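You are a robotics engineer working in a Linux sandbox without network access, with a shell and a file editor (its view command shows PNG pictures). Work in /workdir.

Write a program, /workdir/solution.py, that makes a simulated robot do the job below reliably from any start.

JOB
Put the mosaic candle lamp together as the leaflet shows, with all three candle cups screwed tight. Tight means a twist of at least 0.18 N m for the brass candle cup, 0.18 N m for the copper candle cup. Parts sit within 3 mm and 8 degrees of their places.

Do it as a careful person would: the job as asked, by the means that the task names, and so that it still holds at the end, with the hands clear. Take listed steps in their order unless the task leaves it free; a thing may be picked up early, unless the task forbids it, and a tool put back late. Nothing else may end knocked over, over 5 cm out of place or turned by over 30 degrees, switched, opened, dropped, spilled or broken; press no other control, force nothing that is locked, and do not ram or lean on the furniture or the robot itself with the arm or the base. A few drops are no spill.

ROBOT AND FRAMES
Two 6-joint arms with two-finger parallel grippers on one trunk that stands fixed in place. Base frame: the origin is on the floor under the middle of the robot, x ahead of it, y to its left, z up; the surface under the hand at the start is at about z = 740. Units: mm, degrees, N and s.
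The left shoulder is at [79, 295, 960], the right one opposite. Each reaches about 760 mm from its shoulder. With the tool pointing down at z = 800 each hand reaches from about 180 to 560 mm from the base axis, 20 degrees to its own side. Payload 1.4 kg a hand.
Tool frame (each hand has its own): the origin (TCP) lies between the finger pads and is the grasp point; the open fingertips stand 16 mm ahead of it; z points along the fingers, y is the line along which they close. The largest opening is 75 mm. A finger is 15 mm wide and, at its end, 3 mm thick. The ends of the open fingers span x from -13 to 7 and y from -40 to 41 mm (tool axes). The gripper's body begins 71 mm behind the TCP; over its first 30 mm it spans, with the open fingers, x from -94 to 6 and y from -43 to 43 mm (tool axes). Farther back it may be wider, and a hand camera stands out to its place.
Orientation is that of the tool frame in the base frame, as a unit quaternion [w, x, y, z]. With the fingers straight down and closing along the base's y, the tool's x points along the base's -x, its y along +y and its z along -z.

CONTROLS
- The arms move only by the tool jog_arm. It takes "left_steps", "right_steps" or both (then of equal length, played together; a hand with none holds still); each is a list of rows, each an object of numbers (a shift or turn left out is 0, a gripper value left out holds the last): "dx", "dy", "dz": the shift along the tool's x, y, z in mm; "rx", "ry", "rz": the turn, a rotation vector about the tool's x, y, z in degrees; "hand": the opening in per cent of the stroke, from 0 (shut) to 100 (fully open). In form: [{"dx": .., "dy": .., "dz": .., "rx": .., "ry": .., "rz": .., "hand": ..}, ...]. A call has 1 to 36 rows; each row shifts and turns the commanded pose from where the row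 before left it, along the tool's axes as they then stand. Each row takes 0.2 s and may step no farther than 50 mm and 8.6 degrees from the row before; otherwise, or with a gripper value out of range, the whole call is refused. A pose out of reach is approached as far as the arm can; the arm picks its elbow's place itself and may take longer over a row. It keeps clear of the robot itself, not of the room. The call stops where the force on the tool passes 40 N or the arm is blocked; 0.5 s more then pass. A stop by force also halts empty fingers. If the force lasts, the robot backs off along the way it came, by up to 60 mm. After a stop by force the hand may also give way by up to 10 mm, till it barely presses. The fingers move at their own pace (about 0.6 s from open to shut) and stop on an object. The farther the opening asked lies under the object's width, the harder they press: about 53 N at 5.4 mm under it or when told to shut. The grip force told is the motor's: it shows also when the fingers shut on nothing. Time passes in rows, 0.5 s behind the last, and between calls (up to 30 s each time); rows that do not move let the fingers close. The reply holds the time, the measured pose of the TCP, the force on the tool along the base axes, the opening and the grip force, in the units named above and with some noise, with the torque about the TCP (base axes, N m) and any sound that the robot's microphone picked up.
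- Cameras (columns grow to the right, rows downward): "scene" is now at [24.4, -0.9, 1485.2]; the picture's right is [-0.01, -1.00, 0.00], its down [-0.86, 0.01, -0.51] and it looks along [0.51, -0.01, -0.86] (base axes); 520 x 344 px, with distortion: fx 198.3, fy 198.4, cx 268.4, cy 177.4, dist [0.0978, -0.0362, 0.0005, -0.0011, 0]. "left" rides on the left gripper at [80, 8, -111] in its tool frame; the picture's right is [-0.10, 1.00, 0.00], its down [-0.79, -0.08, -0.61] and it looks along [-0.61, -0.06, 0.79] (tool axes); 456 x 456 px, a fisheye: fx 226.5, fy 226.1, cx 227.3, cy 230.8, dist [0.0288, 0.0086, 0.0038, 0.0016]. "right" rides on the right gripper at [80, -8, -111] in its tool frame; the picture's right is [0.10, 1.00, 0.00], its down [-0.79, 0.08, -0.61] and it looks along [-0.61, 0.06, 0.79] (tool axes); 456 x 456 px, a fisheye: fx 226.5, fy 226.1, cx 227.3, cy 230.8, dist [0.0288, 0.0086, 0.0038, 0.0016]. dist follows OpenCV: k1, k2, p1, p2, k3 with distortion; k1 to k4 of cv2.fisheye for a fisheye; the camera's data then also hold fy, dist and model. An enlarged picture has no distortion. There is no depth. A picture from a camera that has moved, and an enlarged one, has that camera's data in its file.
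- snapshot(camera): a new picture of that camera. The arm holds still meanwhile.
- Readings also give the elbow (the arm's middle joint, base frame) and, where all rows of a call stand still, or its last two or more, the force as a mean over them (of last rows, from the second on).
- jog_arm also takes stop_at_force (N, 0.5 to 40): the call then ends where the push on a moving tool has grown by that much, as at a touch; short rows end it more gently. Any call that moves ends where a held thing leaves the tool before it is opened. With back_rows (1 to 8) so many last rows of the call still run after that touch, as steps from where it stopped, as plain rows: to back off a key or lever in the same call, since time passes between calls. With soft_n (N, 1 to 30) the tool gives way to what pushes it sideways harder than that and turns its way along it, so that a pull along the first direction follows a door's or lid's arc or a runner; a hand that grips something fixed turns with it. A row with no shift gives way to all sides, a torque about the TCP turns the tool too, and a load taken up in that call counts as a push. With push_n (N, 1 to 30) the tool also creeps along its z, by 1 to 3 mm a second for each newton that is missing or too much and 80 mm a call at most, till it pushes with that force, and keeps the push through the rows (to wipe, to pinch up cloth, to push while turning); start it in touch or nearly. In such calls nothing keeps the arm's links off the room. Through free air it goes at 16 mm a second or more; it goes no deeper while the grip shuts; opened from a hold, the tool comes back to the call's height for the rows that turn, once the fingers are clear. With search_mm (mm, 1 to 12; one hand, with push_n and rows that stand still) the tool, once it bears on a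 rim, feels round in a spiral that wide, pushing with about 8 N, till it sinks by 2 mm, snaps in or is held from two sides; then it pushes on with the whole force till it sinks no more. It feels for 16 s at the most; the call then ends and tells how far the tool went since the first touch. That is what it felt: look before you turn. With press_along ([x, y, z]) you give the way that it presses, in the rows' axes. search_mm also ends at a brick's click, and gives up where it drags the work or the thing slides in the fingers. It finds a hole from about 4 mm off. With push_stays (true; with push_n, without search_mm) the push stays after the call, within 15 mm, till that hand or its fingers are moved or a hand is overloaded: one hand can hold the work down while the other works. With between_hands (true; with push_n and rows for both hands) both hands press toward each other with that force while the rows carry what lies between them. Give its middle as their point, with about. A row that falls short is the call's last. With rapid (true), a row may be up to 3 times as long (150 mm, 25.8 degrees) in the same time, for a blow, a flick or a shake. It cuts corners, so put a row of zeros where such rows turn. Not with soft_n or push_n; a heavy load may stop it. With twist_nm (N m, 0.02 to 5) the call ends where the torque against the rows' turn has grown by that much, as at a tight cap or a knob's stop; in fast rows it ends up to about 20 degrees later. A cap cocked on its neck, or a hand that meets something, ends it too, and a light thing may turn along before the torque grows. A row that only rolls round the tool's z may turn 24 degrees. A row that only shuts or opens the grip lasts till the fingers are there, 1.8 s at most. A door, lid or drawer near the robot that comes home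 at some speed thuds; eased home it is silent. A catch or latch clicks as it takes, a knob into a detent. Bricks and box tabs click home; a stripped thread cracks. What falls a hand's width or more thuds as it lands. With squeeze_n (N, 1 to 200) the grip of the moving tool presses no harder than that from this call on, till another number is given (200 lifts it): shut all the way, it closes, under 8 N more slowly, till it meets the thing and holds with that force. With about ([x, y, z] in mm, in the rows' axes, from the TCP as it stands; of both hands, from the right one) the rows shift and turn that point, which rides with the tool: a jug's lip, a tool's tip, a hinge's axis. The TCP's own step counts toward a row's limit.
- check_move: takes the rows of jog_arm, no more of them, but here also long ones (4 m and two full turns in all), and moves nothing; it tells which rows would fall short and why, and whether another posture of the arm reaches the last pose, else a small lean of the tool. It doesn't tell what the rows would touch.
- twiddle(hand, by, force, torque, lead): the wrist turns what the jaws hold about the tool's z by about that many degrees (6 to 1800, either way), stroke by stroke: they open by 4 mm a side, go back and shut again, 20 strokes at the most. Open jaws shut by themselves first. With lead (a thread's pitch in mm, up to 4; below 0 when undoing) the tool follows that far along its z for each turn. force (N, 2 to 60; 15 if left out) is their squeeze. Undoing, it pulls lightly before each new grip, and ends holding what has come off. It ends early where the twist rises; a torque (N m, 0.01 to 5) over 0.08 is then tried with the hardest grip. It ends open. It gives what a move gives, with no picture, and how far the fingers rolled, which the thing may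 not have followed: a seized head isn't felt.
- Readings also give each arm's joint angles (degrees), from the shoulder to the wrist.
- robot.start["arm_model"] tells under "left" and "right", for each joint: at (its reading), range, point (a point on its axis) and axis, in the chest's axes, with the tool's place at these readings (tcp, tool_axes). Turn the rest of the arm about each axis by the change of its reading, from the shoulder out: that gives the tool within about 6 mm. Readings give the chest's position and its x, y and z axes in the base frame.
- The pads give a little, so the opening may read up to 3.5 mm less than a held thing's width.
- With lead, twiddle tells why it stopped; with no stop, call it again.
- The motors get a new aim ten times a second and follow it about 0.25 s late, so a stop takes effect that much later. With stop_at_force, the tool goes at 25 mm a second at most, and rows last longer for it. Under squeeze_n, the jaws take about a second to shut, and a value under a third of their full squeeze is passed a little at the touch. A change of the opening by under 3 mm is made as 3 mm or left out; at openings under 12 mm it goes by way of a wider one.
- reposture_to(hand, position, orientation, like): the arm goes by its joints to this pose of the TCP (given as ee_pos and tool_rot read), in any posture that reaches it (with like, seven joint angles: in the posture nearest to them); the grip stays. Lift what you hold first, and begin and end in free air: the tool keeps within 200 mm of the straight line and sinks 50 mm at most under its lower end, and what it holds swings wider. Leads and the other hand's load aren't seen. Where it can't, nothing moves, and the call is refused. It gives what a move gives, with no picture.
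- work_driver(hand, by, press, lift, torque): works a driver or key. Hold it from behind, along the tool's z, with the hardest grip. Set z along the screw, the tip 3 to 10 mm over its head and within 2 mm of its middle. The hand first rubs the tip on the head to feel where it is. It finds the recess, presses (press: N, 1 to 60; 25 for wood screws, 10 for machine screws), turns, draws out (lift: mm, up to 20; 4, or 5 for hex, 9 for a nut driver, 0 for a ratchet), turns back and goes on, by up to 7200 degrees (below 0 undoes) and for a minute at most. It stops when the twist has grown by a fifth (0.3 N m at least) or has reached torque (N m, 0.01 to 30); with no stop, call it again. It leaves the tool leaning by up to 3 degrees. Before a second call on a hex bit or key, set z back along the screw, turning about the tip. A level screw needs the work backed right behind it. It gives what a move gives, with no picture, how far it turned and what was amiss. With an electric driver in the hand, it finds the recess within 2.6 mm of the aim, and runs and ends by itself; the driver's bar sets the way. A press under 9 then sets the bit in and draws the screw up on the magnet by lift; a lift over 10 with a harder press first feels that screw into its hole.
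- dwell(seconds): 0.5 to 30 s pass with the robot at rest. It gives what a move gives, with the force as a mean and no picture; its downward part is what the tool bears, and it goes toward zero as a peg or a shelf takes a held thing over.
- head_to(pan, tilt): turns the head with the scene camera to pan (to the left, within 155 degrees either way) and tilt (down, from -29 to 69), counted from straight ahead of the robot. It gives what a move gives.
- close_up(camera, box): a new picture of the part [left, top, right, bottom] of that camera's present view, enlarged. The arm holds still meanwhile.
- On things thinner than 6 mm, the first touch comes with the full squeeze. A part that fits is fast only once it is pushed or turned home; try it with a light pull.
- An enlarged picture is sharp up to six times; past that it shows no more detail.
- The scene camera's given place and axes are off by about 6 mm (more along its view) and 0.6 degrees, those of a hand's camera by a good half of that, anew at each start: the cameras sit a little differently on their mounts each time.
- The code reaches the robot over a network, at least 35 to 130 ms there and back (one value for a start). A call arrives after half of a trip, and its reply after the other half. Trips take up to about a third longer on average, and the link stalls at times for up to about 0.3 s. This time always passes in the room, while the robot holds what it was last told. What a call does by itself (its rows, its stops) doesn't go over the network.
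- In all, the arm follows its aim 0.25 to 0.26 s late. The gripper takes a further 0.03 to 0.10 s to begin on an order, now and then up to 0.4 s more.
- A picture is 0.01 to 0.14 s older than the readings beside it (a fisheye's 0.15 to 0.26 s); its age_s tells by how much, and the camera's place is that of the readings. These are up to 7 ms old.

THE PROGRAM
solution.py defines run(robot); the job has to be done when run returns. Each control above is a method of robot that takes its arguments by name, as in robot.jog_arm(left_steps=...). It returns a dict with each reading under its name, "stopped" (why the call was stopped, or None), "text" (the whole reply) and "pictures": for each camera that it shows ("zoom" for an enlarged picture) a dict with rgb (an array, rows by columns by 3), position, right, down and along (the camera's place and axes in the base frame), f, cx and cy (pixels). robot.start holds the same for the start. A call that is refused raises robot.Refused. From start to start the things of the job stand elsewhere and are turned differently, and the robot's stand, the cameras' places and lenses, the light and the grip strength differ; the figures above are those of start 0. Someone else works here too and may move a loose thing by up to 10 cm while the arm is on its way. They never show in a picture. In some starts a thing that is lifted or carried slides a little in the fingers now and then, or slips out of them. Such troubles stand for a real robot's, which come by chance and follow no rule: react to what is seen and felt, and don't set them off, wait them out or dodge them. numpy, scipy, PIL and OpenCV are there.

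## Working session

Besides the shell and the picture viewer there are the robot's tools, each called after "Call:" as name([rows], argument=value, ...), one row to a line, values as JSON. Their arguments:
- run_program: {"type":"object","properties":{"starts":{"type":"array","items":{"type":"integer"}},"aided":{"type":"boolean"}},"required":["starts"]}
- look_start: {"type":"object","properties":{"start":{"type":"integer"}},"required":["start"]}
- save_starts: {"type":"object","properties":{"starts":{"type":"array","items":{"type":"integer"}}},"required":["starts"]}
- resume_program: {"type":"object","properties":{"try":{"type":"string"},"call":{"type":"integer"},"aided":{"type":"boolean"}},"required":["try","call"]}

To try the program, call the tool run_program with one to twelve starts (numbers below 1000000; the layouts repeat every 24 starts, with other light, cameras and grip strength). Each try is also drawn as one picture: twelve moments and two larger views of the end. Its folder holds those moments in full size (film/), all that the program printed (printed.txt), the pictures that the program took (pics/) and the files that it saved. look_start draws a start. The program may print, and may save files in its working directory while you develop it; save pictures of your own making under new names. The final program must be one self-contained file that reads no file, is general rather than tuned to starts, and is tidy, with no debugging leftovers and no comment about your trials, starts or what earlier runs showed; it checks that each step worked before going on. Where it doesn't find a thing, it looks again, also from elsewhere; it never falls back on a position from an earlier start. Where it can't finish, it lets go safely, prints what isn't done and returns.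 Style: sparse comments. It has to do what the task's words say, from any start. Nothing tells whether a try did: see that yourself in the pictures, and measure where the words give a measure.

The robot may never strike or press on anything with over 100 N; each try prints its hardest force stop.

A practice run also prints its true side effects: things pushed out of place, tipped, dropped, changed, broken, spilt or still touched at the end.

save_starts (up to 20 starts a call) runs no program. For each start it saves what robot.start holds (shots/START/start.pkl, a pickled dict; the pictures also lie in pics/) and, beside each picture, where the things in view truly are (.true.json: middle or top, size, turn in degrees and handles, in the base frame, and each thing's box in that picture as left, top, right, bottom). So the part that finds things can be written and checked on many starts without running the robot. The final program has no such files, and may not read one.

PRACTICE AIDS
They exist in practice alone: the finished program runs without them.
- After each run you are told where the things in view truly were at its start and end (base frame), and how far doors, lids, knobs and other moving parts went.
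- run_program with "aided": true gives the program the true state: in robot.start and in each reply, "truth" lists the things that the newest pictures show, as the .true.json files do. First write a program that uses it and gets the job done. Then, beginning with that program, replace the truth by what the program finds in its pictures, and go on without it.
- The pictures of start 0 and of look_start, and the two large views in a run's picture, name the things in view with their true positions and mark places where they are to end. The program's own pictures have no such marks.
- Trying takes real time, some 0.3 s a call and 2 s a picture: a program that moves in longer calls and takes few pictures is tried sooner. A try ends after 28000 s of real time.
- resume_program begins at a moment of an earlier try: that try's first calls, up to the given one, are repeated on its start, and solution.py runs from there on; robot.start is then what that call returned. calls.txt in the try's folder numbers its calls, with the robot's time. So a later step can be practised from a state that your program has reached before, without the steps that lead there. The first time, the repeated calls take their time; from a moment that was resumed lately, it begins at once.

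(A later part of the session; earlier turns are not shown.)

```bash
cd /workdir; cat src/60_things.py src/62_scan.py src/65_space.py
```

```text
# ---------------------------------------------------------------- things, and looking at them

PLAY = np.square([.8, .8, 1, *rad([.12, .12, .12])])


class Thing:
    """A part. Its seat is its pose on what carries it: an arm, another part, or else its own
    place (x, y, turn) on the table."""

    def __init__(self, belief, kind, colour):
        self.belief, self.kind, self.colour = belief, kind, colour
        self.slot, self.seat, self.carrier, self.fitted = belief.add(np.zeros(3), np.ones(3)), HERE, None, False
        self.bound_for, self.grips_tried = None, collections.Counter()

    def __str__(self):
        return f"{self.colour} {self.kind}"

    def put(self, base, seat=HERE, doubt=2):
        self.seat, self.carrier = seat, None
        self.belief.reset(self.slot, [*base[:2, 3], heading(base[:3, 0])], 0)
        self.loosen(doubt)

    def loosen(self, doubt):
        turns = .02 if abs(self.seat[2, 2]) < .9 or self.kind == "bar" else .002 * (self.kind == "foot")
        self.belief.P[self.slot, self.slot] += np.square([doubt, doubt, doubt * turns])

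    def model(self, x):
        return pose([x[0], x[1], TABLE]) @ spin(2, x[2]) @ self.seat

    @property
    def T(self):
        if self.carrier is None:
            return self.model(self.belief.x[self.slot])
        return (self.carrier.tool if isinstance(self.carrier, Arm) else self.carrier.T) @ self.seat

    @property
    def bodies(self):
        return solids(self.kind, self.T)

    @property
    def middle(self):
        return apply(self.T, [0, 0, HEIGHT[self.kind] / 2])

    @property
    def raised(self):
        return self.T[2, 3] > TABLE + 45

    def corners(self, margin=0):
        low, high = EXTENT[self.kind]
        return apply(self.T, box_corners(low - margin, high + margin))

    def spread(self, view, pivot):
        """How the thing's pose in the view depends on the belief, and how uncertain it is."""
        H = self.belief.slopes(self.slot, self.model, pivot) - self.belief.slopes(view.slot, view.model, pivot)
        return H, H @ self.belief.P @ H.T + np.diag(PLAY)


class Fingers(Thing):
    """An arm's own fingertips, which show how its camera sits."""

    def __init__(self, arm):
        self.belief, self.slot, self.carrier = arm.rig.belief, arm.slot, None
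        self.model = functools.partial(true_tool, arm.side, arm.q)
        self.wires = [Wire((FINGERTIP + [0, arm.gap / 2, 0]) * [1, side, 1]) for side in (1, -1)]

    def learn(self, arm):
        view = arm.close_up(apply(self.T, np.vstack([wire.P for wire in self.wires]) * 1.15))
        view.screens = ()
        fit = Sighting([view], self, [(wire, self.T) for wire in self.wires], self.T[:3, 3], search=7)
        if fit.match > .5 and fit.surprise < 5:
            fit.accept()


class Sighting(Fit):
    """Fit of bodies that go with a thing to views taken from one place."""

    def __init__(self, views, thing, bodies, pivot, others=(), search=0, start=HERE):
        for view in views:
            view.T = view.model(thing.belief.x[view.slot])
        self.thing, (self.H, self.spread) = thing, thing.spread(views[0], pivot)
        super().__init__(views, bodies, pivot, self.spread, search, others, start=start)
        self.found, self.left = twist(self.M, pivot), np.linalg.inv(self.info / 4 + self.prior)
        self.surprise = np.sqrt(self.found @ self.prior @ self.found)

    def accept(self):
        """Learns from the fit, and gives the thing's pose just as it was seen."""
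        view, belief = self.views[0], self.thing.belief
        seen = inv(view.T) @ self.M @ self.thing.T
        belief.learn(self.H, self.spread, self.found, self.left)
        return view.model(belief.x[view.slot]) @ seen


# ---------------------------------------------------------------- finding things on the table

CHART_TOP, CHART_SIZE = np.array([950.0, 760]), np.array([800, 1520])


def disc(r):
    return cv2.getStructuringElement(cv2.MORPH_ELLIPSE, (2 * r + 1,) * 2)


def morph(mask, how, kernel):
    return cv2.morphologyEx(mask.astype(np.uint8), how, kernel) > 0


def on_table(rows, columns):
    return np.stack(np.broadcast_arrays(CHART_TOP[0] - rows, CHART_TOP[1] - columns, TABLE), -1)


class Chart(View):
    """Views from one place, redrawn as if the camera looked straight down, at a pixel a millimetre."""

    def __init__(self, views):
        first, eye = views[0], views[0].eye
        coarse = on_table(*np.indices(CHART_SIZE // 4) * 4 + 1.5)
        steep = norm(coarse[..., :2] - eye[:2], axis=-1) < 1.5 * (eye[2] - TABLE)
        rgb, self.valid = np.zeros((*CHART_SIZE, 3), np.uint8), np.zeros(CHART_SIZE, bool)
        for view in views:
            seen = steep.copy()
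            seen[steep] = view.shows(coarse[steep], 3)
            seen = cv2.resize(seen.astype(np.float32), None, fx=4, fy=4) > .8
            rgb[seen] = sample(view.rgb, cv2.resize(view.project(coarse), None, fx=4, fy=4))[seen]
            self.valid |= seen
        cy, cx = CHART_TOP - eye[:2]
        super().__init__(dict(rgb=rgb, position=eye, right=-EY, down=-EX, along=-EZ, f=eye[2] - TABLE, cx=cx, cy=cy), screens=first.screens)
        mount = inv(first.T) @ self.T
        self.slot, self.model = first.slot, lambda x: first.model(x) @ mount
        self.read_colours()

    def read_colours(self):
        """Tint is redness, greenness and brightness against the bare table near by."""
        logs = np.log(cv2.GaussianBlur(self.rgb.astype(np.float32), (0, 0), .8) + 6)
        tint = logs @ np.array([[1, 0, -1], [-.5, 1, -.5], [.33, .33, .33]], np.float32).T
        inner = np.s_[150:720:3, 230:1290:3]
        if self.valid[inner].any():
            tint -= np.median(tint[inner][self.valid[inner]], axis=0)
        bare = (self.valid & (np.abs(tint) < [.2, .08, .6]).all(-1))[::4, ::4, None].astype(np.float32)
        ground = cv2.GaussianBlur(np.dstack([tint[::4, ::4] * bare, bare]), (0, 0), 10)
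        self.tint = tint - cv2.resize(ground[..., :3] / (ground[..., 3:] + .01), None, fx=4, fy=4)
        a, b, light = self.tint.transpose(2, 0, 1)
        dark = 1 - light.clip(max=0)
        solid = (a / .2 / dark) ** 2 + (b / .09 / dark) ** 2 + (light.clip(0) / .35) ** 2 > 1
        solid = morph(morph(solid & self.valid, cv2.MORPH_CLOSE, disc(2)), cv2.MORPH_OPEN, disc(2))
        _, labels, stats, _ = cv2.connectedComponentsWithStats((~solid).astype(np.uint8))
        self.solid = solid | (stats[:, cv2.CC_STAT_AREA] < 1500)[labels]

    def draw(self, bodies, mask=None, corner=(0, 0)):
        """Adds what the bodies cover to the mask."""
        mask = np.zeros(CHART_SIZE, np.uint8) if mask is None else mask
        for shape, T in bodies:
            for piece in shape.pieces:
                X = apply(T, piece)
                X[:, 2] = X[:, 2].clip(max=self.eye[2] - 15)
                cv2.fillConvexPoly(mask, cv2.convexHull(np.round((self.project(X) - corner) * 8).astype(np.int32)), 1, shift=3)
        return mask

    def table_top(self):
        _, labels, stats, _ = cv2.connectedComponentsWithStats(morph(self.valid & ~self.solid, cv2.MORPH_OPEN, disc(20)).astype(np.uint8))
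        bare = labels == 1 + stats[1:, cv2.CC_STAT_AREA].argmax()
        top = cv2.fillConvexPoly(np.zeros(CHART_SIZE, np.uint8), cv2.convexHull(cv2.findNonZero(bare.astype(np.uint8))), 1)
        return morph(top, cv2.MORPH_ERODE, disc(6))

    def leaflet(self, top):
        """The standing leaflet, as a wall on its front edge."""
        paper = self.solid & top & (np.abs(self.tint[..., :2] - [.3, .02]) < [.3, .09]).all(-1) & (self.tint[..., 2] > 0)
        paper = morph(morph(paper, cv2.MORPH_CLOSE, disc(12)), cv2.MORPH_OPEN, np.ones((35, 35), np.uint8))
        outlines = cv2.findContours(paper.astype(np.uint8), cv2.RETR_EXTERNAL, cv2.CHAIN_APPROX_NONE)[0]
        if not outlines:
            return []
        X = on_table(*max(outlines, key=cv2.contourArea)[:, 0, ::-1].T)
        depths = [(apply(spin(2, -a), X)[:, 0], a) for a in rad(np.arange(-20, 20.1, .5))]
        turn = spin(2, max(depths, key=lambda each: (each[0] < each[0].min() + 6).sum())[1])
        X = apply(inv(turn), X)
        front = X[X[:, 0] < X[:, 0].min() + 30]
        outward = 90 * np.sign(front[:, 1].mean())
        low, high = front.min(0) + [0, min(outward, 0), 0], front.max(0) + [150, max(outward, 0), 300]
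        return [(Block((low - high) / 2 * [1, 1, 0], (high - low) / 2 * [1, 1, 2]), turn @ pose([*(low + high)[:2] / 2, TABLE]))]


# Redness and greenness of the paints.
TINTS = {"brass": (1.1, .21), "copper": (1.1, -.05), "white": (.33, .02), "painted": (-.22, .15), "blue": (.1, -.02), "red": (.85, -.14)}
# Angles at which a part can rest, the usual one first.
PITCHES = {"foot": (0,), "bar": (0,), "bell": (0, 114, 180), "ball": (0, 90, 180), "column": (0, 90), "pan": (0, 180),
           "cup": (88, 0, 180), "candle": (0, 90), "shade": (0, 90, 180)}


@functools.cache
def resting(kind, pitch):
    T = spin(1, rad(pitch)) @ up(-HEIGHT[kind] / 2)
    return up(-min(apply(T @ offset, piece)[:, 2].min() for shape, offset in SHAPES[kind] for piece in shape.pieces)) @ T


def placements(chart, evidence, blob, kind, colour):
    """Ways in which a part could account for a blob, with their scores."""
    rows, columns = blob
    spot, out = on_table(rows.mean(), columns.mean()), []
    for rank, pitch in enumerate(PITCHES[kind]):
        seat = resting(kind, pitch)
        scale = 1 - (apply(seat, [0, 0, min(HEIGHT[kind] / 2, 12 if kind == "foot" else 99)])[2]) / chart.f
        start = pose([*(chart.eye + (spot - chart.eye) * scale)[:2], TABLE])
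        for yaw in range(0, 180, 5 if kind == "bar" else 15 if pitch % 180 else 180):
            T = start @ spin(2, rad(yaw)) @ seat
            bodies = solids(kind, T)[:1 if kind == "foot" else None]
            U = chart.project(np.vstack([apply(P, box_corners(shape.low, shape.high)) for shape, P in bodies]).clip(max=chart.eye + [1e4, 1e4, -15]))
            corner, size = U.min(0).astype(int) - 8, np.ptp(U, axis=0).astype(int) + 16
            if size.max() > 400:
                break
            shape = chart.draw(bodies, np.zeros(size[::-1], np.uint8), corner)
            if not len(rows) / (30 if len(rows) > 6000 else 8) < shape.sum() < 2.2 * len(rows):
                break
            ring = cv2.dilate(shape, disc(7)) - cv2.dilate(shape, disc(3))
            rx, ry = np.ptp(columns) // 2, np.ptp(rows) // 2
            window = np.ix_(np.arange(corner[1] - ry, corner[1] + size[1] + ry).clip(0, CHART_SIZE[0] - 1),
                            np.arange(corner[0] - rx, corner[0] + size[0] + rx).clip(0, CHART_SIZE[1] - 1))
            e, solid = evidence[window], (evidence[window] > 0).astype(np.float32)
            total = lambda image, mask: cv2.matchTemplate(image, mask.astype(np.float32), cv2.TM_CCORR)
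            a, b = (total(chart.tint[..., k][window] * solid, shape) / (total(solid, shape) + 1) - TINTS[colour][k] for k in (0, 1))
            score = total(e, shape) / shape.sum() - total(solid, ring) / ring.sum() - (np.hypot(a / .3, b / .08) - 1).clip(0) / 2
            i, j = np.unravel_index(score.argmax(), score.shape)
            if score[i, j] < -.1 and kind != "bar":
                break
            out.append((score[i, j] - .2 * (rank > 0), pose([(ry - i) * scale, (rx - j) * scale, 0]) @ T @ inv(seat), seat))
    return sorted(out, key=lambda each: -each[0])


def find(chart, region, wanted, known):
    """Looks for the wanted parts (kind, colour) in the region; known bodies are passed over."""
    wanted, known, found, rated = list(wanted), list(known), [], {}
    while wanted:
        open_ = region & chart.valid & ~morph(chart.draw(known), cv2.MORPH_DILATE, disc(3))
        evidence = np.where(chart.solid, 1, -1).astype(np.float32) * open_
        count, labels, stats, _ = cv2.connectedComponentsWithStats(morph(evidence > 0, cv2.MORPH_OPEN, disc(3)).astype(np.uint8))
        guesses = []
        for k in np.flatnonzero((stats[:, cv2.CC_STAT_AREA] > 200) & (stats[:, cv2.CC_STAT_AREA] < 60000)):
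            key = tuple(stats[k])
            if key not in rated:
                blob = np.nonzero(labels == k)
                rated[key] = [guess for part in set(wanted) for guess in confirmed(chart, placements(chart, evidence, blob, *part), part, known)]
            guesses += [guess for guess in rated[key] if guess[1] in wanted]
        score, part, base, seat = max(guesses, key=lambda guess: guess[0], default=(0,) * 4)
        if score < .9:
            break
        wanted.remove(part)
        found.append((part, base, seat, score))
        known += solids(part[0], base @ seat)
    return found


def confirmed(chart, guesses, part, known):
    """Scores the best placements by their edges too."""
    for score, base, seat in guesses[:2]:
        if score > .3:
            for turn in (0, np.pi) if abs(seat[2, 2]) < .9 else (0,):
                T = base @ spin(2, turn)
                fit = Fit([chart], solids(part[0], T @ seat), T[:3, 3], (2, 2, .01, 1e-4, 1e-4, .1), fixed=known)
                yield score + fit.match, part, fit.M @ T, seat


PARTS = [("foot", "brass"), ("bell", "brass"), ("ball", "painted"), ("bar", "brass"), ("column", "brass"), *[("pan", "brass")] * 3,
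         *[("cup", "brass")] * 2, ("cup", "copper"), *[("candle", "white")] * 3, *[("shade", "blue")] * 2, ("shade", "red")]


# ---------------------------------------------------------------- free space

# Upright blocks with rounded corners: x, half length, half width, corner radius, bottom, top.
BLOCKS = {
    "foot": [(0, 0, 0, 72, 0, 12), (0, 0, 0, 66, 12, 17), (0, 0, 0, 50, 17, 25), (0, 0, 0, 22, 25, 32), (0, 4, 4, 0, 32, 114), (0, 0, 0, 4, 114, 173)],
    "bell": [(0, 0, 0, 21.8, 0, 15), (0, 0, 0, 16, 15, 26)],
    "ball": [(0, 0, 0, 25, 0, 38), (0, 0, 0, 19, 38, 44)],
    "bar": [(0, 95, 7.5, 0, 0, 12), (0, 15, 16, 0, 0, 12), *[(x, 0, 0, r, 0, top) for x in (-95, 95) for r, top in ((16, 12), (4, 25))]],
    "column": [(0, 0, 0, 14, 0, 45)],
    "pan": [(0, 0, 0, 30, 0, 12)],
    "cup": [(0, 0, 0, 14, 0, 34)],
    "candle": [(0, 0, 0, 9.2, 0, 45)],
    "shade": [(0, 0, 0, 30, 0, 62), (0, 0, 0, 26, 62, 80)],
}
# The robot's platform, shoulders and mast: x, y, heading, half length, half width, corner radius, bottom, top.
ROBOT_BODY = np.array([(0, 0, 0, 180, 450, 5, 600, 862), (60, 300, 0, 0, 0, 80, 840, 1030), (60, -300, 0, 0, 0, 80, 840, 1030),
                       (-60, 0, 0, 0, 0, 70, 840, 1500)], float)


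def parking(side):
    return pose([230, 480 * side, 1050]) @ aimed(rad(45 * side), rad(20))


def parked(side):
    return 170, 420 * side, 0, 0, 0, 130, 1020, 1400


def blocks(kind, T, pad=0):
    if T[2, 2] > .9:
        rows = [(*apply(T, [x, 0, 0])[:2], heading(T[:3, 0]), a, b, r, T[2, 3] + z0, T[2, 3] + z1) for x, a, b, r, z0, z1 in BLOCKS[kind]]
    else:
        low, high = EXTENT[kind]
        middle, half = apply(T, (low + high) / 2), (high - low) / 2
        turn = heading(T[:3, 2 if abs(T[2, 2]) < .7 and kind != "bar" else 0])
        a, b, c = np.abs(spin(2, -turn)[:3, :3] @ T[:3, :3]) @ half
        rows = [(*middle[:2], turn, a, b, 0, middle[2] - c, middle[2] + c)]
    return np.array(rows, float) + [0, 0, 0, 0, 0, pad, -pad, pad]


def skin(kind):
    """Points on a part's outside, as spheres (x, y, z, radius)."""
    out = []
    for x, a, b, r, z0, z1 in BLOCKS[kind]:
        if r:
            turn = np.linspace(0, 2 * np.pi, int(r * .45) + 4, endpoint=False)
            ring = np.c_[x + r * np.cos(turn), r * np.sin(turn)]
        else:
            ring = [(x + u, v) for u in np.linspace(-a, a, int(a / 7) + 2) for v in (-b, b)]
        out += [(*p, z, 0) for p in ring for z in np.linspace(z0, z1, int((z1 - z0) / 25) + 2)]
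    return np.array(out, float)


def finger_spheres():
    out = []
    for z in (14.5, 9, 2, -6, -16, -28, -42, -54, -64):
        back = np.interp(-z, [-16, 0, 42, 60], [-6, -14, -50, -94])
        r = np.interp(-z, [-16, 8, 70], [3, 7, 27]) / 2
        for x in np.linspace(7 - min(r, 6), back + min(r, 6), int((7 - back) / (9 - z / 6)) + 2):
            out += [(x, y, z, min(r, 6)) for y in {min(r, 6), 2 * r - min(r, 6)}]
    return np.array(out)


SKIN = {kind: skin(kind) for kind in BLOCKS}
FINGER_SPHERES = finger_spheres()
PALM_SPHERES = np.array(
    [(x, y, -78, 8) for x in np.linspace(-88, 0, 7) for y in np.linspace(-38, 38, 6)]
    + [(x, y, -92, 12) for x in (-84, -44, -4) for y in (-33, 0, 33)]
    + [(-44, 0, -118, 34), (-44, 0, -180, 72), (86, -6, -120, 14.5), (86, 6, -120, 14.5)]
    + [(x, 0, -128, 8) for x in range(-5, 80, 12)], float)


def hand_spheres(opening):
    finger = FINGER_SPHERES + [0, opening / 2, 0, 0]
    return np.vstack([finger, finger * [1, -1, 1, 1], PALM_SPHERES])


def carried(spheres, T):
    X = apply(T, spheres[:, :3])
    return np.concatenate([X, np.broadcast_to(spheres[:, 3:], X.shape[:-1] + (1,))], -1)


def forearm(side, q):
    elbow, wrist = (F[:, None, :3, 3] for F in frames(side, q)[2:4])
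    X = elbow + (wrist - elbow) * np.linspace(0, 1, 5)[:, None]
    return np.concatenate([X, X[..., :1] * 0 + 55], -1)


def gaps(S, rows, far=40):
    """Least distance from each set of spheres to each block, up to far."""
    out, shape = np.full((len(S), len(rows)), float(far)), S.shape[:2]
    x, y, z, size = np.ascontiguousarray(S.reshape(-1, 4).T, np.float32)
    low, owner = z - size, np.repeat(np.arange(shape[0]), shape[1])
    for k, (cx, cy, turn, a, b, r, z0, z1) in enumerate(rows):
        i = np.flatnonzero(low < z1 + far)
        i = i[np.maximum(np.abs(x[i] - cx), np.abs(y[i] - cy)) - size[i] < a + b + r + far]
        if len(i):
            dx, dy, c, s = x[i] - cx, y[i] - cy, np.cos(turn), np.sin(turn)
            u, v = np.abs(dx * c + dy * s) - a, np.abs(dy * c - dx * s) - b
            flat = np.hypot(u.clip(0), v.clip(0)) + np.maximum(u, v).clip(max=0) - r
            high = np.maximum(z0 - z[i], z[i] - z1)
            np.minimum.at(out[:, k], owner[i], np.hypot(flat.clip(0), high.clip(0)) + np.maximum(flat, high).clip(max=0) - size[i])
    return out


def clearance(S, rows, far=40):
    return gaps(S, rows, far).min(1, initial=far)


def over_table(S):
    return (S[..., 2] - S[..., 3]).min(-1) - TABLE
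```

```bash
cd /workdir; cat src/70_plan.py
```

```text
# ---------------------------------------------------------------- choosing grips and places

NEVER = 1e3
TRAIL = 150.0  # a towed bar swings about a point this far behind the hand
TURNS = spin(2, rad(np.arange(0, 360, 10.0)))
TURNS_LYING = rad([-110, -50, 0, 50, 110, 180])
# The leaflet's steps: part, colour, side of the lamp, height of its seat, height of what it has to pass over.
STEPS = [("bell", "brass", 0, 32, 173), ("ball", "painted", 0, 58, 173), ("bar", "brass", 0, 102, 173), ("column", "brass", 0, 114, 173),
         ("pan", "brass", 1, 114, 127), ("pan", "brass", -1, 114, 127), ("pan", "brass", 0, 159, 173),
         ("cup", "brass", 1, 118, 127), ("cup", "brass", -1, 118, 127), ("cup", "copper", 0, 163, 173),
         ("candle", "white", 1, 134, 152), ("candle", "white", -1, 134, 152), ("candle", "white", 0, 179, 197),
         ("shade", "blue", 1, 118, 182), ("shade", "blue", -1, 118, 182), ("shade", "red", 0, 163, 227)]
# Per kind: height on the part, the point along the finger that meets it, and the width there.
HOLDS = {
    "foot": [(60, 0, 8), (90, 0, 8), (104, 0, 8)],
    "bell": [(5, 11, 43)],
    "ball": [(22, 0, 50), (24, 10, 50)],
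    "bar": [(6, 11, 32)],
    "column": [(22, 0, 28), (40, 9, 28)],
    "pan": [(7, 11, 59.5)],
    "cup": [(22, 8, 27)],
    "candle": [(32, 9, 18), (35, 12, 18)],
    "shade": [(39, 0, 60), (76, 9, 45)],
}
# Tilts of the hand with which a part may go onto the lamp: least, best, most.
FITTING_TILT = {"bell": (-30, -22, -15), "ball": (-30, -20, -10), "bar": (-15, -5, 0), "column": (-10, 5, 30), "pan": (-15, 0, 35),
                "candle": (-15, 0, 42), "shade": (-10, 10, 60)}


class Grip:
    """A way of holding a part: T is the tool's pose in the part's frame."""

    def __init__(self, T, width, cost=0.0, fitting=NEVER, spare=14):
        self.T, self.width, self.cost, self.fitting = T, width, cost, fitting
        self.opening, self.key = min(width + spare, STROKE), T.round(1).tobytes()


class Move:
    """One carrying of a part: hold is the tool's pose on the part, place the tool's pose at the end,
    goal the part's."""

    def __init__(self, cost, arm, grip, hold, place, goal, final=False):
        self.cost, self.arm, self.grip, self.hold, self.place, self.goal, self.final = cost, arm, grip, hold, place, goal, final


def pinch(height, tilt, depth, middle=1):
    return up(height) @ aimed(0, rad(tilt)) @ pose([-middle, 0, -depth])


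def off_floor(T, floor=2):
    return up(max(0, floor - (apply(T, FINGER_SPHERES[:, :3])[:, 2] - FINGER_SPHERES[:, 3]).min())) @ T


def grips(kind):
    out = [Grip(pinch(27, 0, 0, 0), 28, 0, 0)] if kind == "cup" else []
    low, best, high = FITTING_TILT.get(kind, (0, 0, -1))
    for k, (height, depth, width) in enumerate(HOLDS[kind]):
        for tilt in {best, -30, -15, 0, 15, 30, 42, 50, 56, 61, 66, 72}:
            fitting = abs(tilt - best) / 25 if k == 0 and low <= tilt <= high else NEVER
            out.append(Grip(off_floor(pinch(height, tilt, depth)), width, k + abs(tilt) / 100, fitting))
    return out


def lying_grips(kind):
    if kind in ("bar", "pan"):
        return []
    height, _, width = HOLDS[kind][0]
    depth, length = 12 if kind == "candle" else 8, HEIGHT[kind]
    out = [Grip(pinch(height, way * tilt, depth), width, abs(tilt - 90) / 200, spare=20)
           for tilt in (140, 125, 110, 90, 70, 55, 48, 44, 40) for way in (1, -1)]
    out += [Grip(pinch(length / 2 + way * (length / 2 - 8), tilt - way * 90, 11), width, 2, spare=26) for tilt in (46, 52, 55, 58) for way in (1, -1)]
    if kind == "cup":
        ends = up(length / 2) @ spin(1, -np.pi / 2)
        out += [Grip(ends @ spin(2, turn) @ pinch(0, tilt, depth), length, 1.5) for tilt in (0, 25, 45, 54) for turn in rad([-90, 90])]
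    return out


def towing_grips():
    """Grips on the bar's +x end: by the disc, or else by the stud."""
    end = pose([ARM_REACH, 0, 0])
    return [Grip(end @ spin(2, rad(turn + flip)) @ off_floor(pinch(6, tilt, 11)), 32, abs(turn) / 60)
            for turn in (-30, -15, 0, 15, 30) for flip in (0, 180) for tilt in (15, 30, 42, 50)] + [
        Grip(end @ turn @ off_floor(pinch(19, tilt, 11), 14), 8, 2) for turn in TURNS[::2] for tilt in (30, 42, 50, 56)]


def likenesses(kind, T):
    """Poses that a part at T may be taken to have, and what each costs."""
    if kind == "bar":
        return T @ TURNS[::18], np.zeros(2)
    if abs(T[2, 2]) > .9:
        return T @ TURNS, np.abs(wrap(np.arange(0, 360, 10), 90)) / 30 * (kind == "foot")
    return T @ spin(2, heading(T[2, :2])) @ TURNS[::18], np.zeros(2)


def effort(arm, tools, opening, rows, lifts, care=1):
    """Cost of having the tool at each of these poses and at these heights above them."""
    cost, hand = np.full(len(tools), NEVER), hand_spheres(opening)
    poses = up(np.array(lifts, float))[:, None] @ tools
    ok = np.flatnonzero(joints(arm.side, poses)[1].min(0) > -12)
    ok = ok[over_table(carried(hand, tools[ok])) > 1] if len(ok) else ok
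    if len(ok):
        q, room = arm.solve(poses[:, ok])
        room = room.min(0)
        ok, q, room = ok[room > 0], q[:, room > 0], room[room > 0]
    if len(ok):
        S = np.concatenate([carried(hand, poses[:, ok].reshape(-1, 4, 4)), forearm(arm.side, q.reshape(-1, 6))], 1)
        clear = clearance(S, np.vstack([rows, parked(-arm.side)]), 16).reshape(len(lifts), -1).min(0)
        cost[ok] = np.where(clear > 0, care * 25 / (np.minimum(room, 30) + 3) + 12 / (clear.clip(0) + 2), NEVER)
    return cost


def lifts_for(kind):
    return np.linspace(0, 140 if kind == "foot" else 100, 4)


def across(T):
    """The foot's pose, counted so that its x is the one of its four directions that runs most nearly left."""
    return T @ spin(2, np.pi / 2 + wrap(heading(T[:3, 0]), np.pi / 2) - heading(T[:3, 0]))


def lamp_room(T):
    """The floor space that the finished lamp takes."""
    return np.array([(*T[:2, 3], heading(across(T)[:3, 0]), a, 0, r, TABLE, 1000) for a, r in ((0, 76), (ARM_REACH, 36))])


def lamp_blocks(T):
    return np.vstack([blocks("foot", T, 5)] + [blocks(kind, across(T) @ pose([side * ARM_REACH, 0, z]), 5) for kind, _, side, z, _ in STEPS])


def awkwardness(T):
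    return ((T[0, 3] - 288) / 25) ** 2 + (T[1, 3] / 40) ** 2 + (deg(wrap(heading(T[:3, 0]), np.pi / 2)) / 22) ** 2


def hand_space(tools):
    """Blocks round a hand at these poses, to keep other things out of."""
    return np.array([(*apply(T, X)[:2], 0, 0, 0, r, TABLE, 1000) for T in tools for X, r in (([0, 0, 0], 35), ([-44, 0, -90], 65), ([86, 0, -120], 25))])


class Planner:
    """Knows what is where, and finds ways through it."""

    def __init__(self, rig):
        self.rig, self.things, self.walls, self.foot, self.site = rig, [], [], None, None

    def loose(self):
        return [thing for thing in self.things if thing.carrier is None and not thing.fitted and thing is not self.foot]

    def lamp(self):
        return [thing for thing in self.things if thing.fitted]

    def rows(self, skip=(), close=()):
        rows = [ROBOT_BODY] + [[(*T[:2, 3], heading(T[:3, 0]), *shape.high[:2], 12, TABLE, TABLE + shape.high[2])] for shape, T in self.walls]
        rows += [blocks(thing.kind, thing.T, 1 if thing in close else 5) for thing in self.things
                 if thing not in skip and not isinstance(thing.carrier, Arm)]
        return np.vstack(rows)

    def touched(self, S, things):
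        return [thing for thing in things if clearance(S, blocks(thing.kind, thing.T, 5), 10).min() < 4]

    def ways(self, thing):
        return grips(thing.kind) + ([] if thing.T[2, 2] > .9 and thing.carrier is None else lying_grips(thing.kind))

    def holds(self, kind, T, ways, rows, wanted=True, entry=None, askew=(0,)):
        """Per arm and grip, the cost of holding a part at T and the best tool pose for it."""
        rows = np.vstack([rows, blocks(kind, T, 1)])
        lifts = np.linspace(0, entry, 5) if entry else lifts_for(kind)
        poses, extra = likenesses(kind, T)
        extra, turns = np.add.outer(np.abs(askew) / 4, extra).ravel(), spin(2, rad(askew))[:, None]
        costs, best = np.full((2, len(ways)), NEVER), np.zeros((2, len(ways), 4, 4))
        for a, g in np.argwhere(np.broadcast_to(wanted, costs.shape)):
            tools = poses @ ways[g].T
            pads = pose(apply(tools, [[0, 0, 9]])[:, 0])
            tools = (pads @ turns @ inv(pads) @ tools).reshape(-1, 4, 4)
            cost = effort(self.rig.arms[a], tools, ways[g].opening, rows, lifts, 2 if entry else 1) + extra
            costs[a, g], best[a, g] = cost.min(), tools[cost.argmin()]
        return costs, best

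    def spots(self, thing, keep_out):
        """Free places for a part, well within reach and spread out."""
        turns = TURNS[:18:3] if thing.kind == "bar" else TURNS[:1]
        grid = np.stack(np.meshgrid(np.arange(240, 570, 20), np.arange(-460, 470, 20), TABLE), -1).reshape(-1, 3)
        poses = (pose(grid)[:, None] @ turns).reshape(-1, 4, 4)
        room = clearance(carried(SKIN[thing.kind], poses), np.vstack([self.rows([thing]), lamp_room(self.site), *keep_out]), 60)
        away = norm(np.abs(poses[:, :2, 3]) - [340, 230], axis=1)
        out = []
        for k in np.argsort(away / 5 - room):
            if room[k] > 14 and all(norm(poses[k, :2, 3] - T[:2, 3]) > 65 for T in out):
                out.append(poses[k])
        out = out[:26]
        for pitch in PITCHES[thing.kind][::-1] if thing.T[2, 2] < .9 else ():
            if pitch % 180:
                out += [T @ spin(2, heading(shoulder(np.sign(T[1, 3])) - T[:3, 3]) + turn) @ resting(thing.kind, pitch)
                        for T in out[:5] for turn in TURNS_LYING]
        return out

    def carry(self, thing, target=None, entry=None, keep_out=()):
        """The next move that brings a part to the target on the lamp, maybe by way of the table.
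        Without a target the part is only got out of the way."""
        kind, ways, rows, moves = thing.kind, self.ways(thing), self.rows([thing], self.lamp() if thing.raised else ()), []
        if thing.carrier is None:
            straight = self.holds(kind, thing.T, ways, rows)
            skew = self.holds(kind, thing.T, ways, rows, askew=(0, -10, 10, -20, 20)) if abs(thing.T[2, 2]) < .9 else straight
        else:
            ways.append(Grip(inv(thing.seat), thing.carrier.gap + 2))
            costs = np.full((2, len(ways)), NEVER)
            costs[self.rig.arms.index(thing.carrier), -1] = 0
            straight = skew = costs, np.broadcast_to(thing.carrier.tool, costs.shape + (4, 4))
        toll, last = np.array([(grip.cost + 4, grip.fitting) for grip in ways]).T

        def offer(costs, places, goal, final=False):
            here, picks = straight if goal[2, 2] > .9 else skew
            here = here + [[3 * thing.grips_tried[arm.name, grip.key] for grip in ways] for arm in self.rig.arms]
            a, g = np.unravel_index((here + costs).argmin(), costs.shape)
            moves.append(Move((here + costs)[a, g], self.rig.arms[a], ways[g], inv(thing.T) @ picks[a, g], places[a, g], goal, final))

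        if target is None:
            rows = np.vstack([rows, lamp_blocks(self.site)])
        else:
            fits, places = self.holds(kind, target, ways, self.rows([thing], self.lamp()), last < NEVER, entry)
            last = last + fits
            offer(toll + last, places, target, True)
        spots = [] if skew[0].min() >= NEVER or moves and moves[0].cost < last.min() + 13 else self.spots(thing, keep_out)
        if spots:
            wanted = ((skew[0] < NEVER) | (last < NEVER)).any(0) | (thing.T[2, 2] < .9)
            there, places = map(np.array, zip(*[self.holds(kind, T, ways, rows, wanted) for T in spots]))
            finish = (there + toll + last).min((1, 2)) + [NEVER * (T[2, 2] < .9) for T in spots]
            legs = (there[:, None] + there + toll).min((2, 3))
            for _ in range(2):
                finish = np.minimum(finish, (legs + finish).min(1))
            for k, T in enumerate(spots):
                offer(there[k] + toll + min(finish[k], 200 if thing.carrier else NEVER), places[k], T)
        best = min(moves, key=lambda move: move.cost, default=None)
        return best if best and best.cost < NEVER else None

    def crowding(self, thing):
        """The fewest neighbours that keep the hands from a part, and the space that has to be cleared."""
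        others, ways = [other for other in self.loose() if other is not thing], self.ways(thing)
        costs, tools = self.holds(thing.kind, thing.T, ways, self.rows(self.loose()), askew=(0, -20, 20) if abs(thing.T[2, 2]) < .9 else (0,))
        options = []
        for a, g in np.argwhere(costs < NEVER):
            found = self.touched(carried(hand_spheres(ways[g].opening), up(lifts_for(thing.kind)) @ tools[a, g]), others)
            options.append((costs[a, g] + 4 * len(found), found, hand_space([tools[a, g]])))
        return min(options, key=lambda option: option[0], default=(0, [], None))[1:]

    def trapped(self):
        """Parts that could not be reached any more once the lamp stands."""
        rows = np.vstack([self.rows(self.things), lamp_blocks(self.site)])
        return [thing for thing in self.loose() if norm((thing.T - self.site)[:2, 3]) < 240 and thing.kind != "bar"
                and self.holds(thing.kind, thing.T, self.ways(thing), rows)[0].min() > 6]

    def drag(self, thing, ways, paths, costs):
        """The best way to slide a part along one of the paths, the things in its way, and the space it needs."""
        kind, loose, lifts = thing.kind, [other for other in self.loose() if other is not thing], lifts_for(thing.kind)
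        fixed, start = self.rows([thing, *loose]), paths[0][0]
        poses, extra = likenesses(kind, start) if kind == "foot" else (start[None], 0)
        starts = []
        for arm, grip in itertools.product(self.rig.arms, ways):
            cost = effort(arm, poses @ grip.T, grip.opening, np.vstack([fixed, blocks(kind, start)]), lifts) + extra + grip.cost
            starts += [(cost[k], arm, grip, inv(start) @ poses[k] @ grip.T) for k in np.argsort(cost)[:3] if cost[k] < NEVER]
        starts = sorted(starts, key=lambda each: each[0])[:14]
        spaces = [np.vstack([blocks(kind, T)[0] + [0, 0, 0, 0, 0, 9 * (kind == "bar"), 0, 0] for T in path]
                            + ([lamp_room(path[-1])] if kind == "foot" else [])) for path in paths]
        skins = [carried(SKIN[other.kind], other.T[None]) for other in loose]
        blockers = [{other for other, S in zip(loose, skins) if clearance(S, space, 30)[0] < 16} for space in spaces]
        best = (NEVER, None, [], None)
        for k in np.argsort([cost + 4 * len(found) for cost, found in zip(costs, blockers)]) if starts else ():
            if costs[k] + 4 * len(blockers[k]) + starts[0][0] + 2 > best[0]:
                break
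            clear = clearance(carried(SKIN[kind], paths[k]), fixed)
            for cost, arm, grip, hold in starts if clear.min() >= min(5, clear[0]) else ():
                tools = paths[k] @ hold
                cost += costs[k] + effort(arm, tools[-1:], grip.opening, fixed, lifts)[0]
                if cost < best[0] and effort(arm, tools[1:-1:2], grip.width, fixed, [0]).max() < NEVER:
                    S = carried(hand_spheres(grip.opening), np.vstack([tools, up(lifts) @ tools[0], up(lifts) @ tools[-1]]))
                    found = blockers[k] | set(self.touched(S, loose))
                    if cost + 4 * len(found) < best[0]:
                        move = Move(cost, arm, grip, inv(thing.T) @ tools[0], tools[1:], paths[k][-1] @ inv(start) @ thing.T)
                        best = (cost + 4 * len(found), move, [other for other in loose if other in found], np.vstack([spaces[k], hand_space(tools)]))
        return best

    def drag_foot(self):
        """Plans to slide the foot to where both arms can work on the lamp from above."""
        T = self.foot.T
        goals = [pose([x, y, TABLE]) @ spin(2, heading(T[:3, 0]) + rad(turn))
                 for x in (270, 290, 310, 330) for y in range(-60, 61, 30) for turn in range(-45, 46, 15)]
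        paths = [between(T, goal, np.linspace(0, 1, 12)) for goal in goals]
        return self.drag(self.foot, grips("foot"), paths, [awkwardness(goal) for goal in goals])[1:]

    def drag_bar(self, bar):
        """Plans to tow the bar by one end to where a hand can get at its middle."""
        ways, plans = grips("bar"), []
        holds = np.array([turn @ grip.T for grip in ways for turn in TURNS[::18]])
        tolls = np.repeat([5 * (grip.fitting >= NEVER) + grip.cost for grip in ways], 2)
        for start in bar.T @ TURNS[::18]:
            paths, costs = [], []
            for angle, length in itertools.product(rad(np.arange(-105, 106, 15)), range(60, 330, 40)):
                pulled = np.linspace(0, length, 12)
                turned = angle - 2 * np.arctan(np.tan(angle / 2) * np.exp(-pulled / TRAIL))
                path = start @ pose(np.outer(pulled, [np.cos(angle), np.sin(angle), 0]) + EX * ARM_REACH) @ spin(2, turned) @ pose(-EX * ARM_REACH)
                tools = up(np.array([[0], [100]])) @ path[-1] @ holds
                room = np.max([joints(arm.side, tools)[1].min(0) for arm in self.rig.arms], 0)
                cost = np.where(room > 8, 25 / room.clip(8, 30) + tolls, NEVER).min()
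                if cost < NEVER and clearance(carried(SKIN["bar"], path[-1:]), lamp_room(self.site))[0] > 15:
                    paths.append(path)
                    costs.append(cost + length / 100)
            plans += [self.drag(bar, towing_grips(), paths, costs)] if paths else []
        return min(plans, key=lambda plan: plan[0], default=(0, None, [], None))[1:]

    def route(self, arm, goal, opening):
        """Joint angles through which the arm gets to the goal, well over everything on the table."""
        rows = np.vstack([self.rows(), parked(-arm.side), (500, 0, 0, 900, 900, 0, TABLE, TABLE + (80 if self.things else 175))])
        spheres = hand_spheres(opening)
        if arm.load:
            spheres = np.vstack([spheres, carried(SKIN[arm.load.kind], arm.load.seat)])

        def clear(a, b):
            q = np.linspace(a, b, int(deg(np.abs(b - a).max()) / 2.5) + 2)
            tools = true_tool(arm.side, q, arm.errors)
            return clearance(np.concatenate([carried(spheres, tools), forearm(arm.side, q)], 1), rows, 16).min()

        folds = [rad([0, -back, back * fold, 0, 0, 0]) for back in (5, 10, 17, 25, 35, 50) for fold in (0, .6, 1.2)]
        ends = []
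        for q in (arm.q, goal):
            raised, room = arm.solve(pose([[out, 0, z] for z in (0, 30, 70) for out in (0, 40)][1:]) @ true_tool(arm.side, q, arm.errors))
            least = min(clear(q, q) - 1.5, 12)
            vias = [via for via in (*(q + folds), *raised[room > 0]) if (via > Q_LOW).all() and clear(q, via) >= least]
            ends.append([(0, q, least)] + [(norm(via - q), via, 12) for via in vias])
        pairs = sorted(itertools.product(*ends), key=lambda pair: pair[0][0] + pair[1][0])
        for floor in (6, 0):
            for (_, a, least_a), (_, b, least_b) in pairs:
                if clear(a, b) >= max(min(least_a, least_b), floor):
                    return [a, b, goal]
        raise Trouble(f"no free way for the {arm.name} arm")
```

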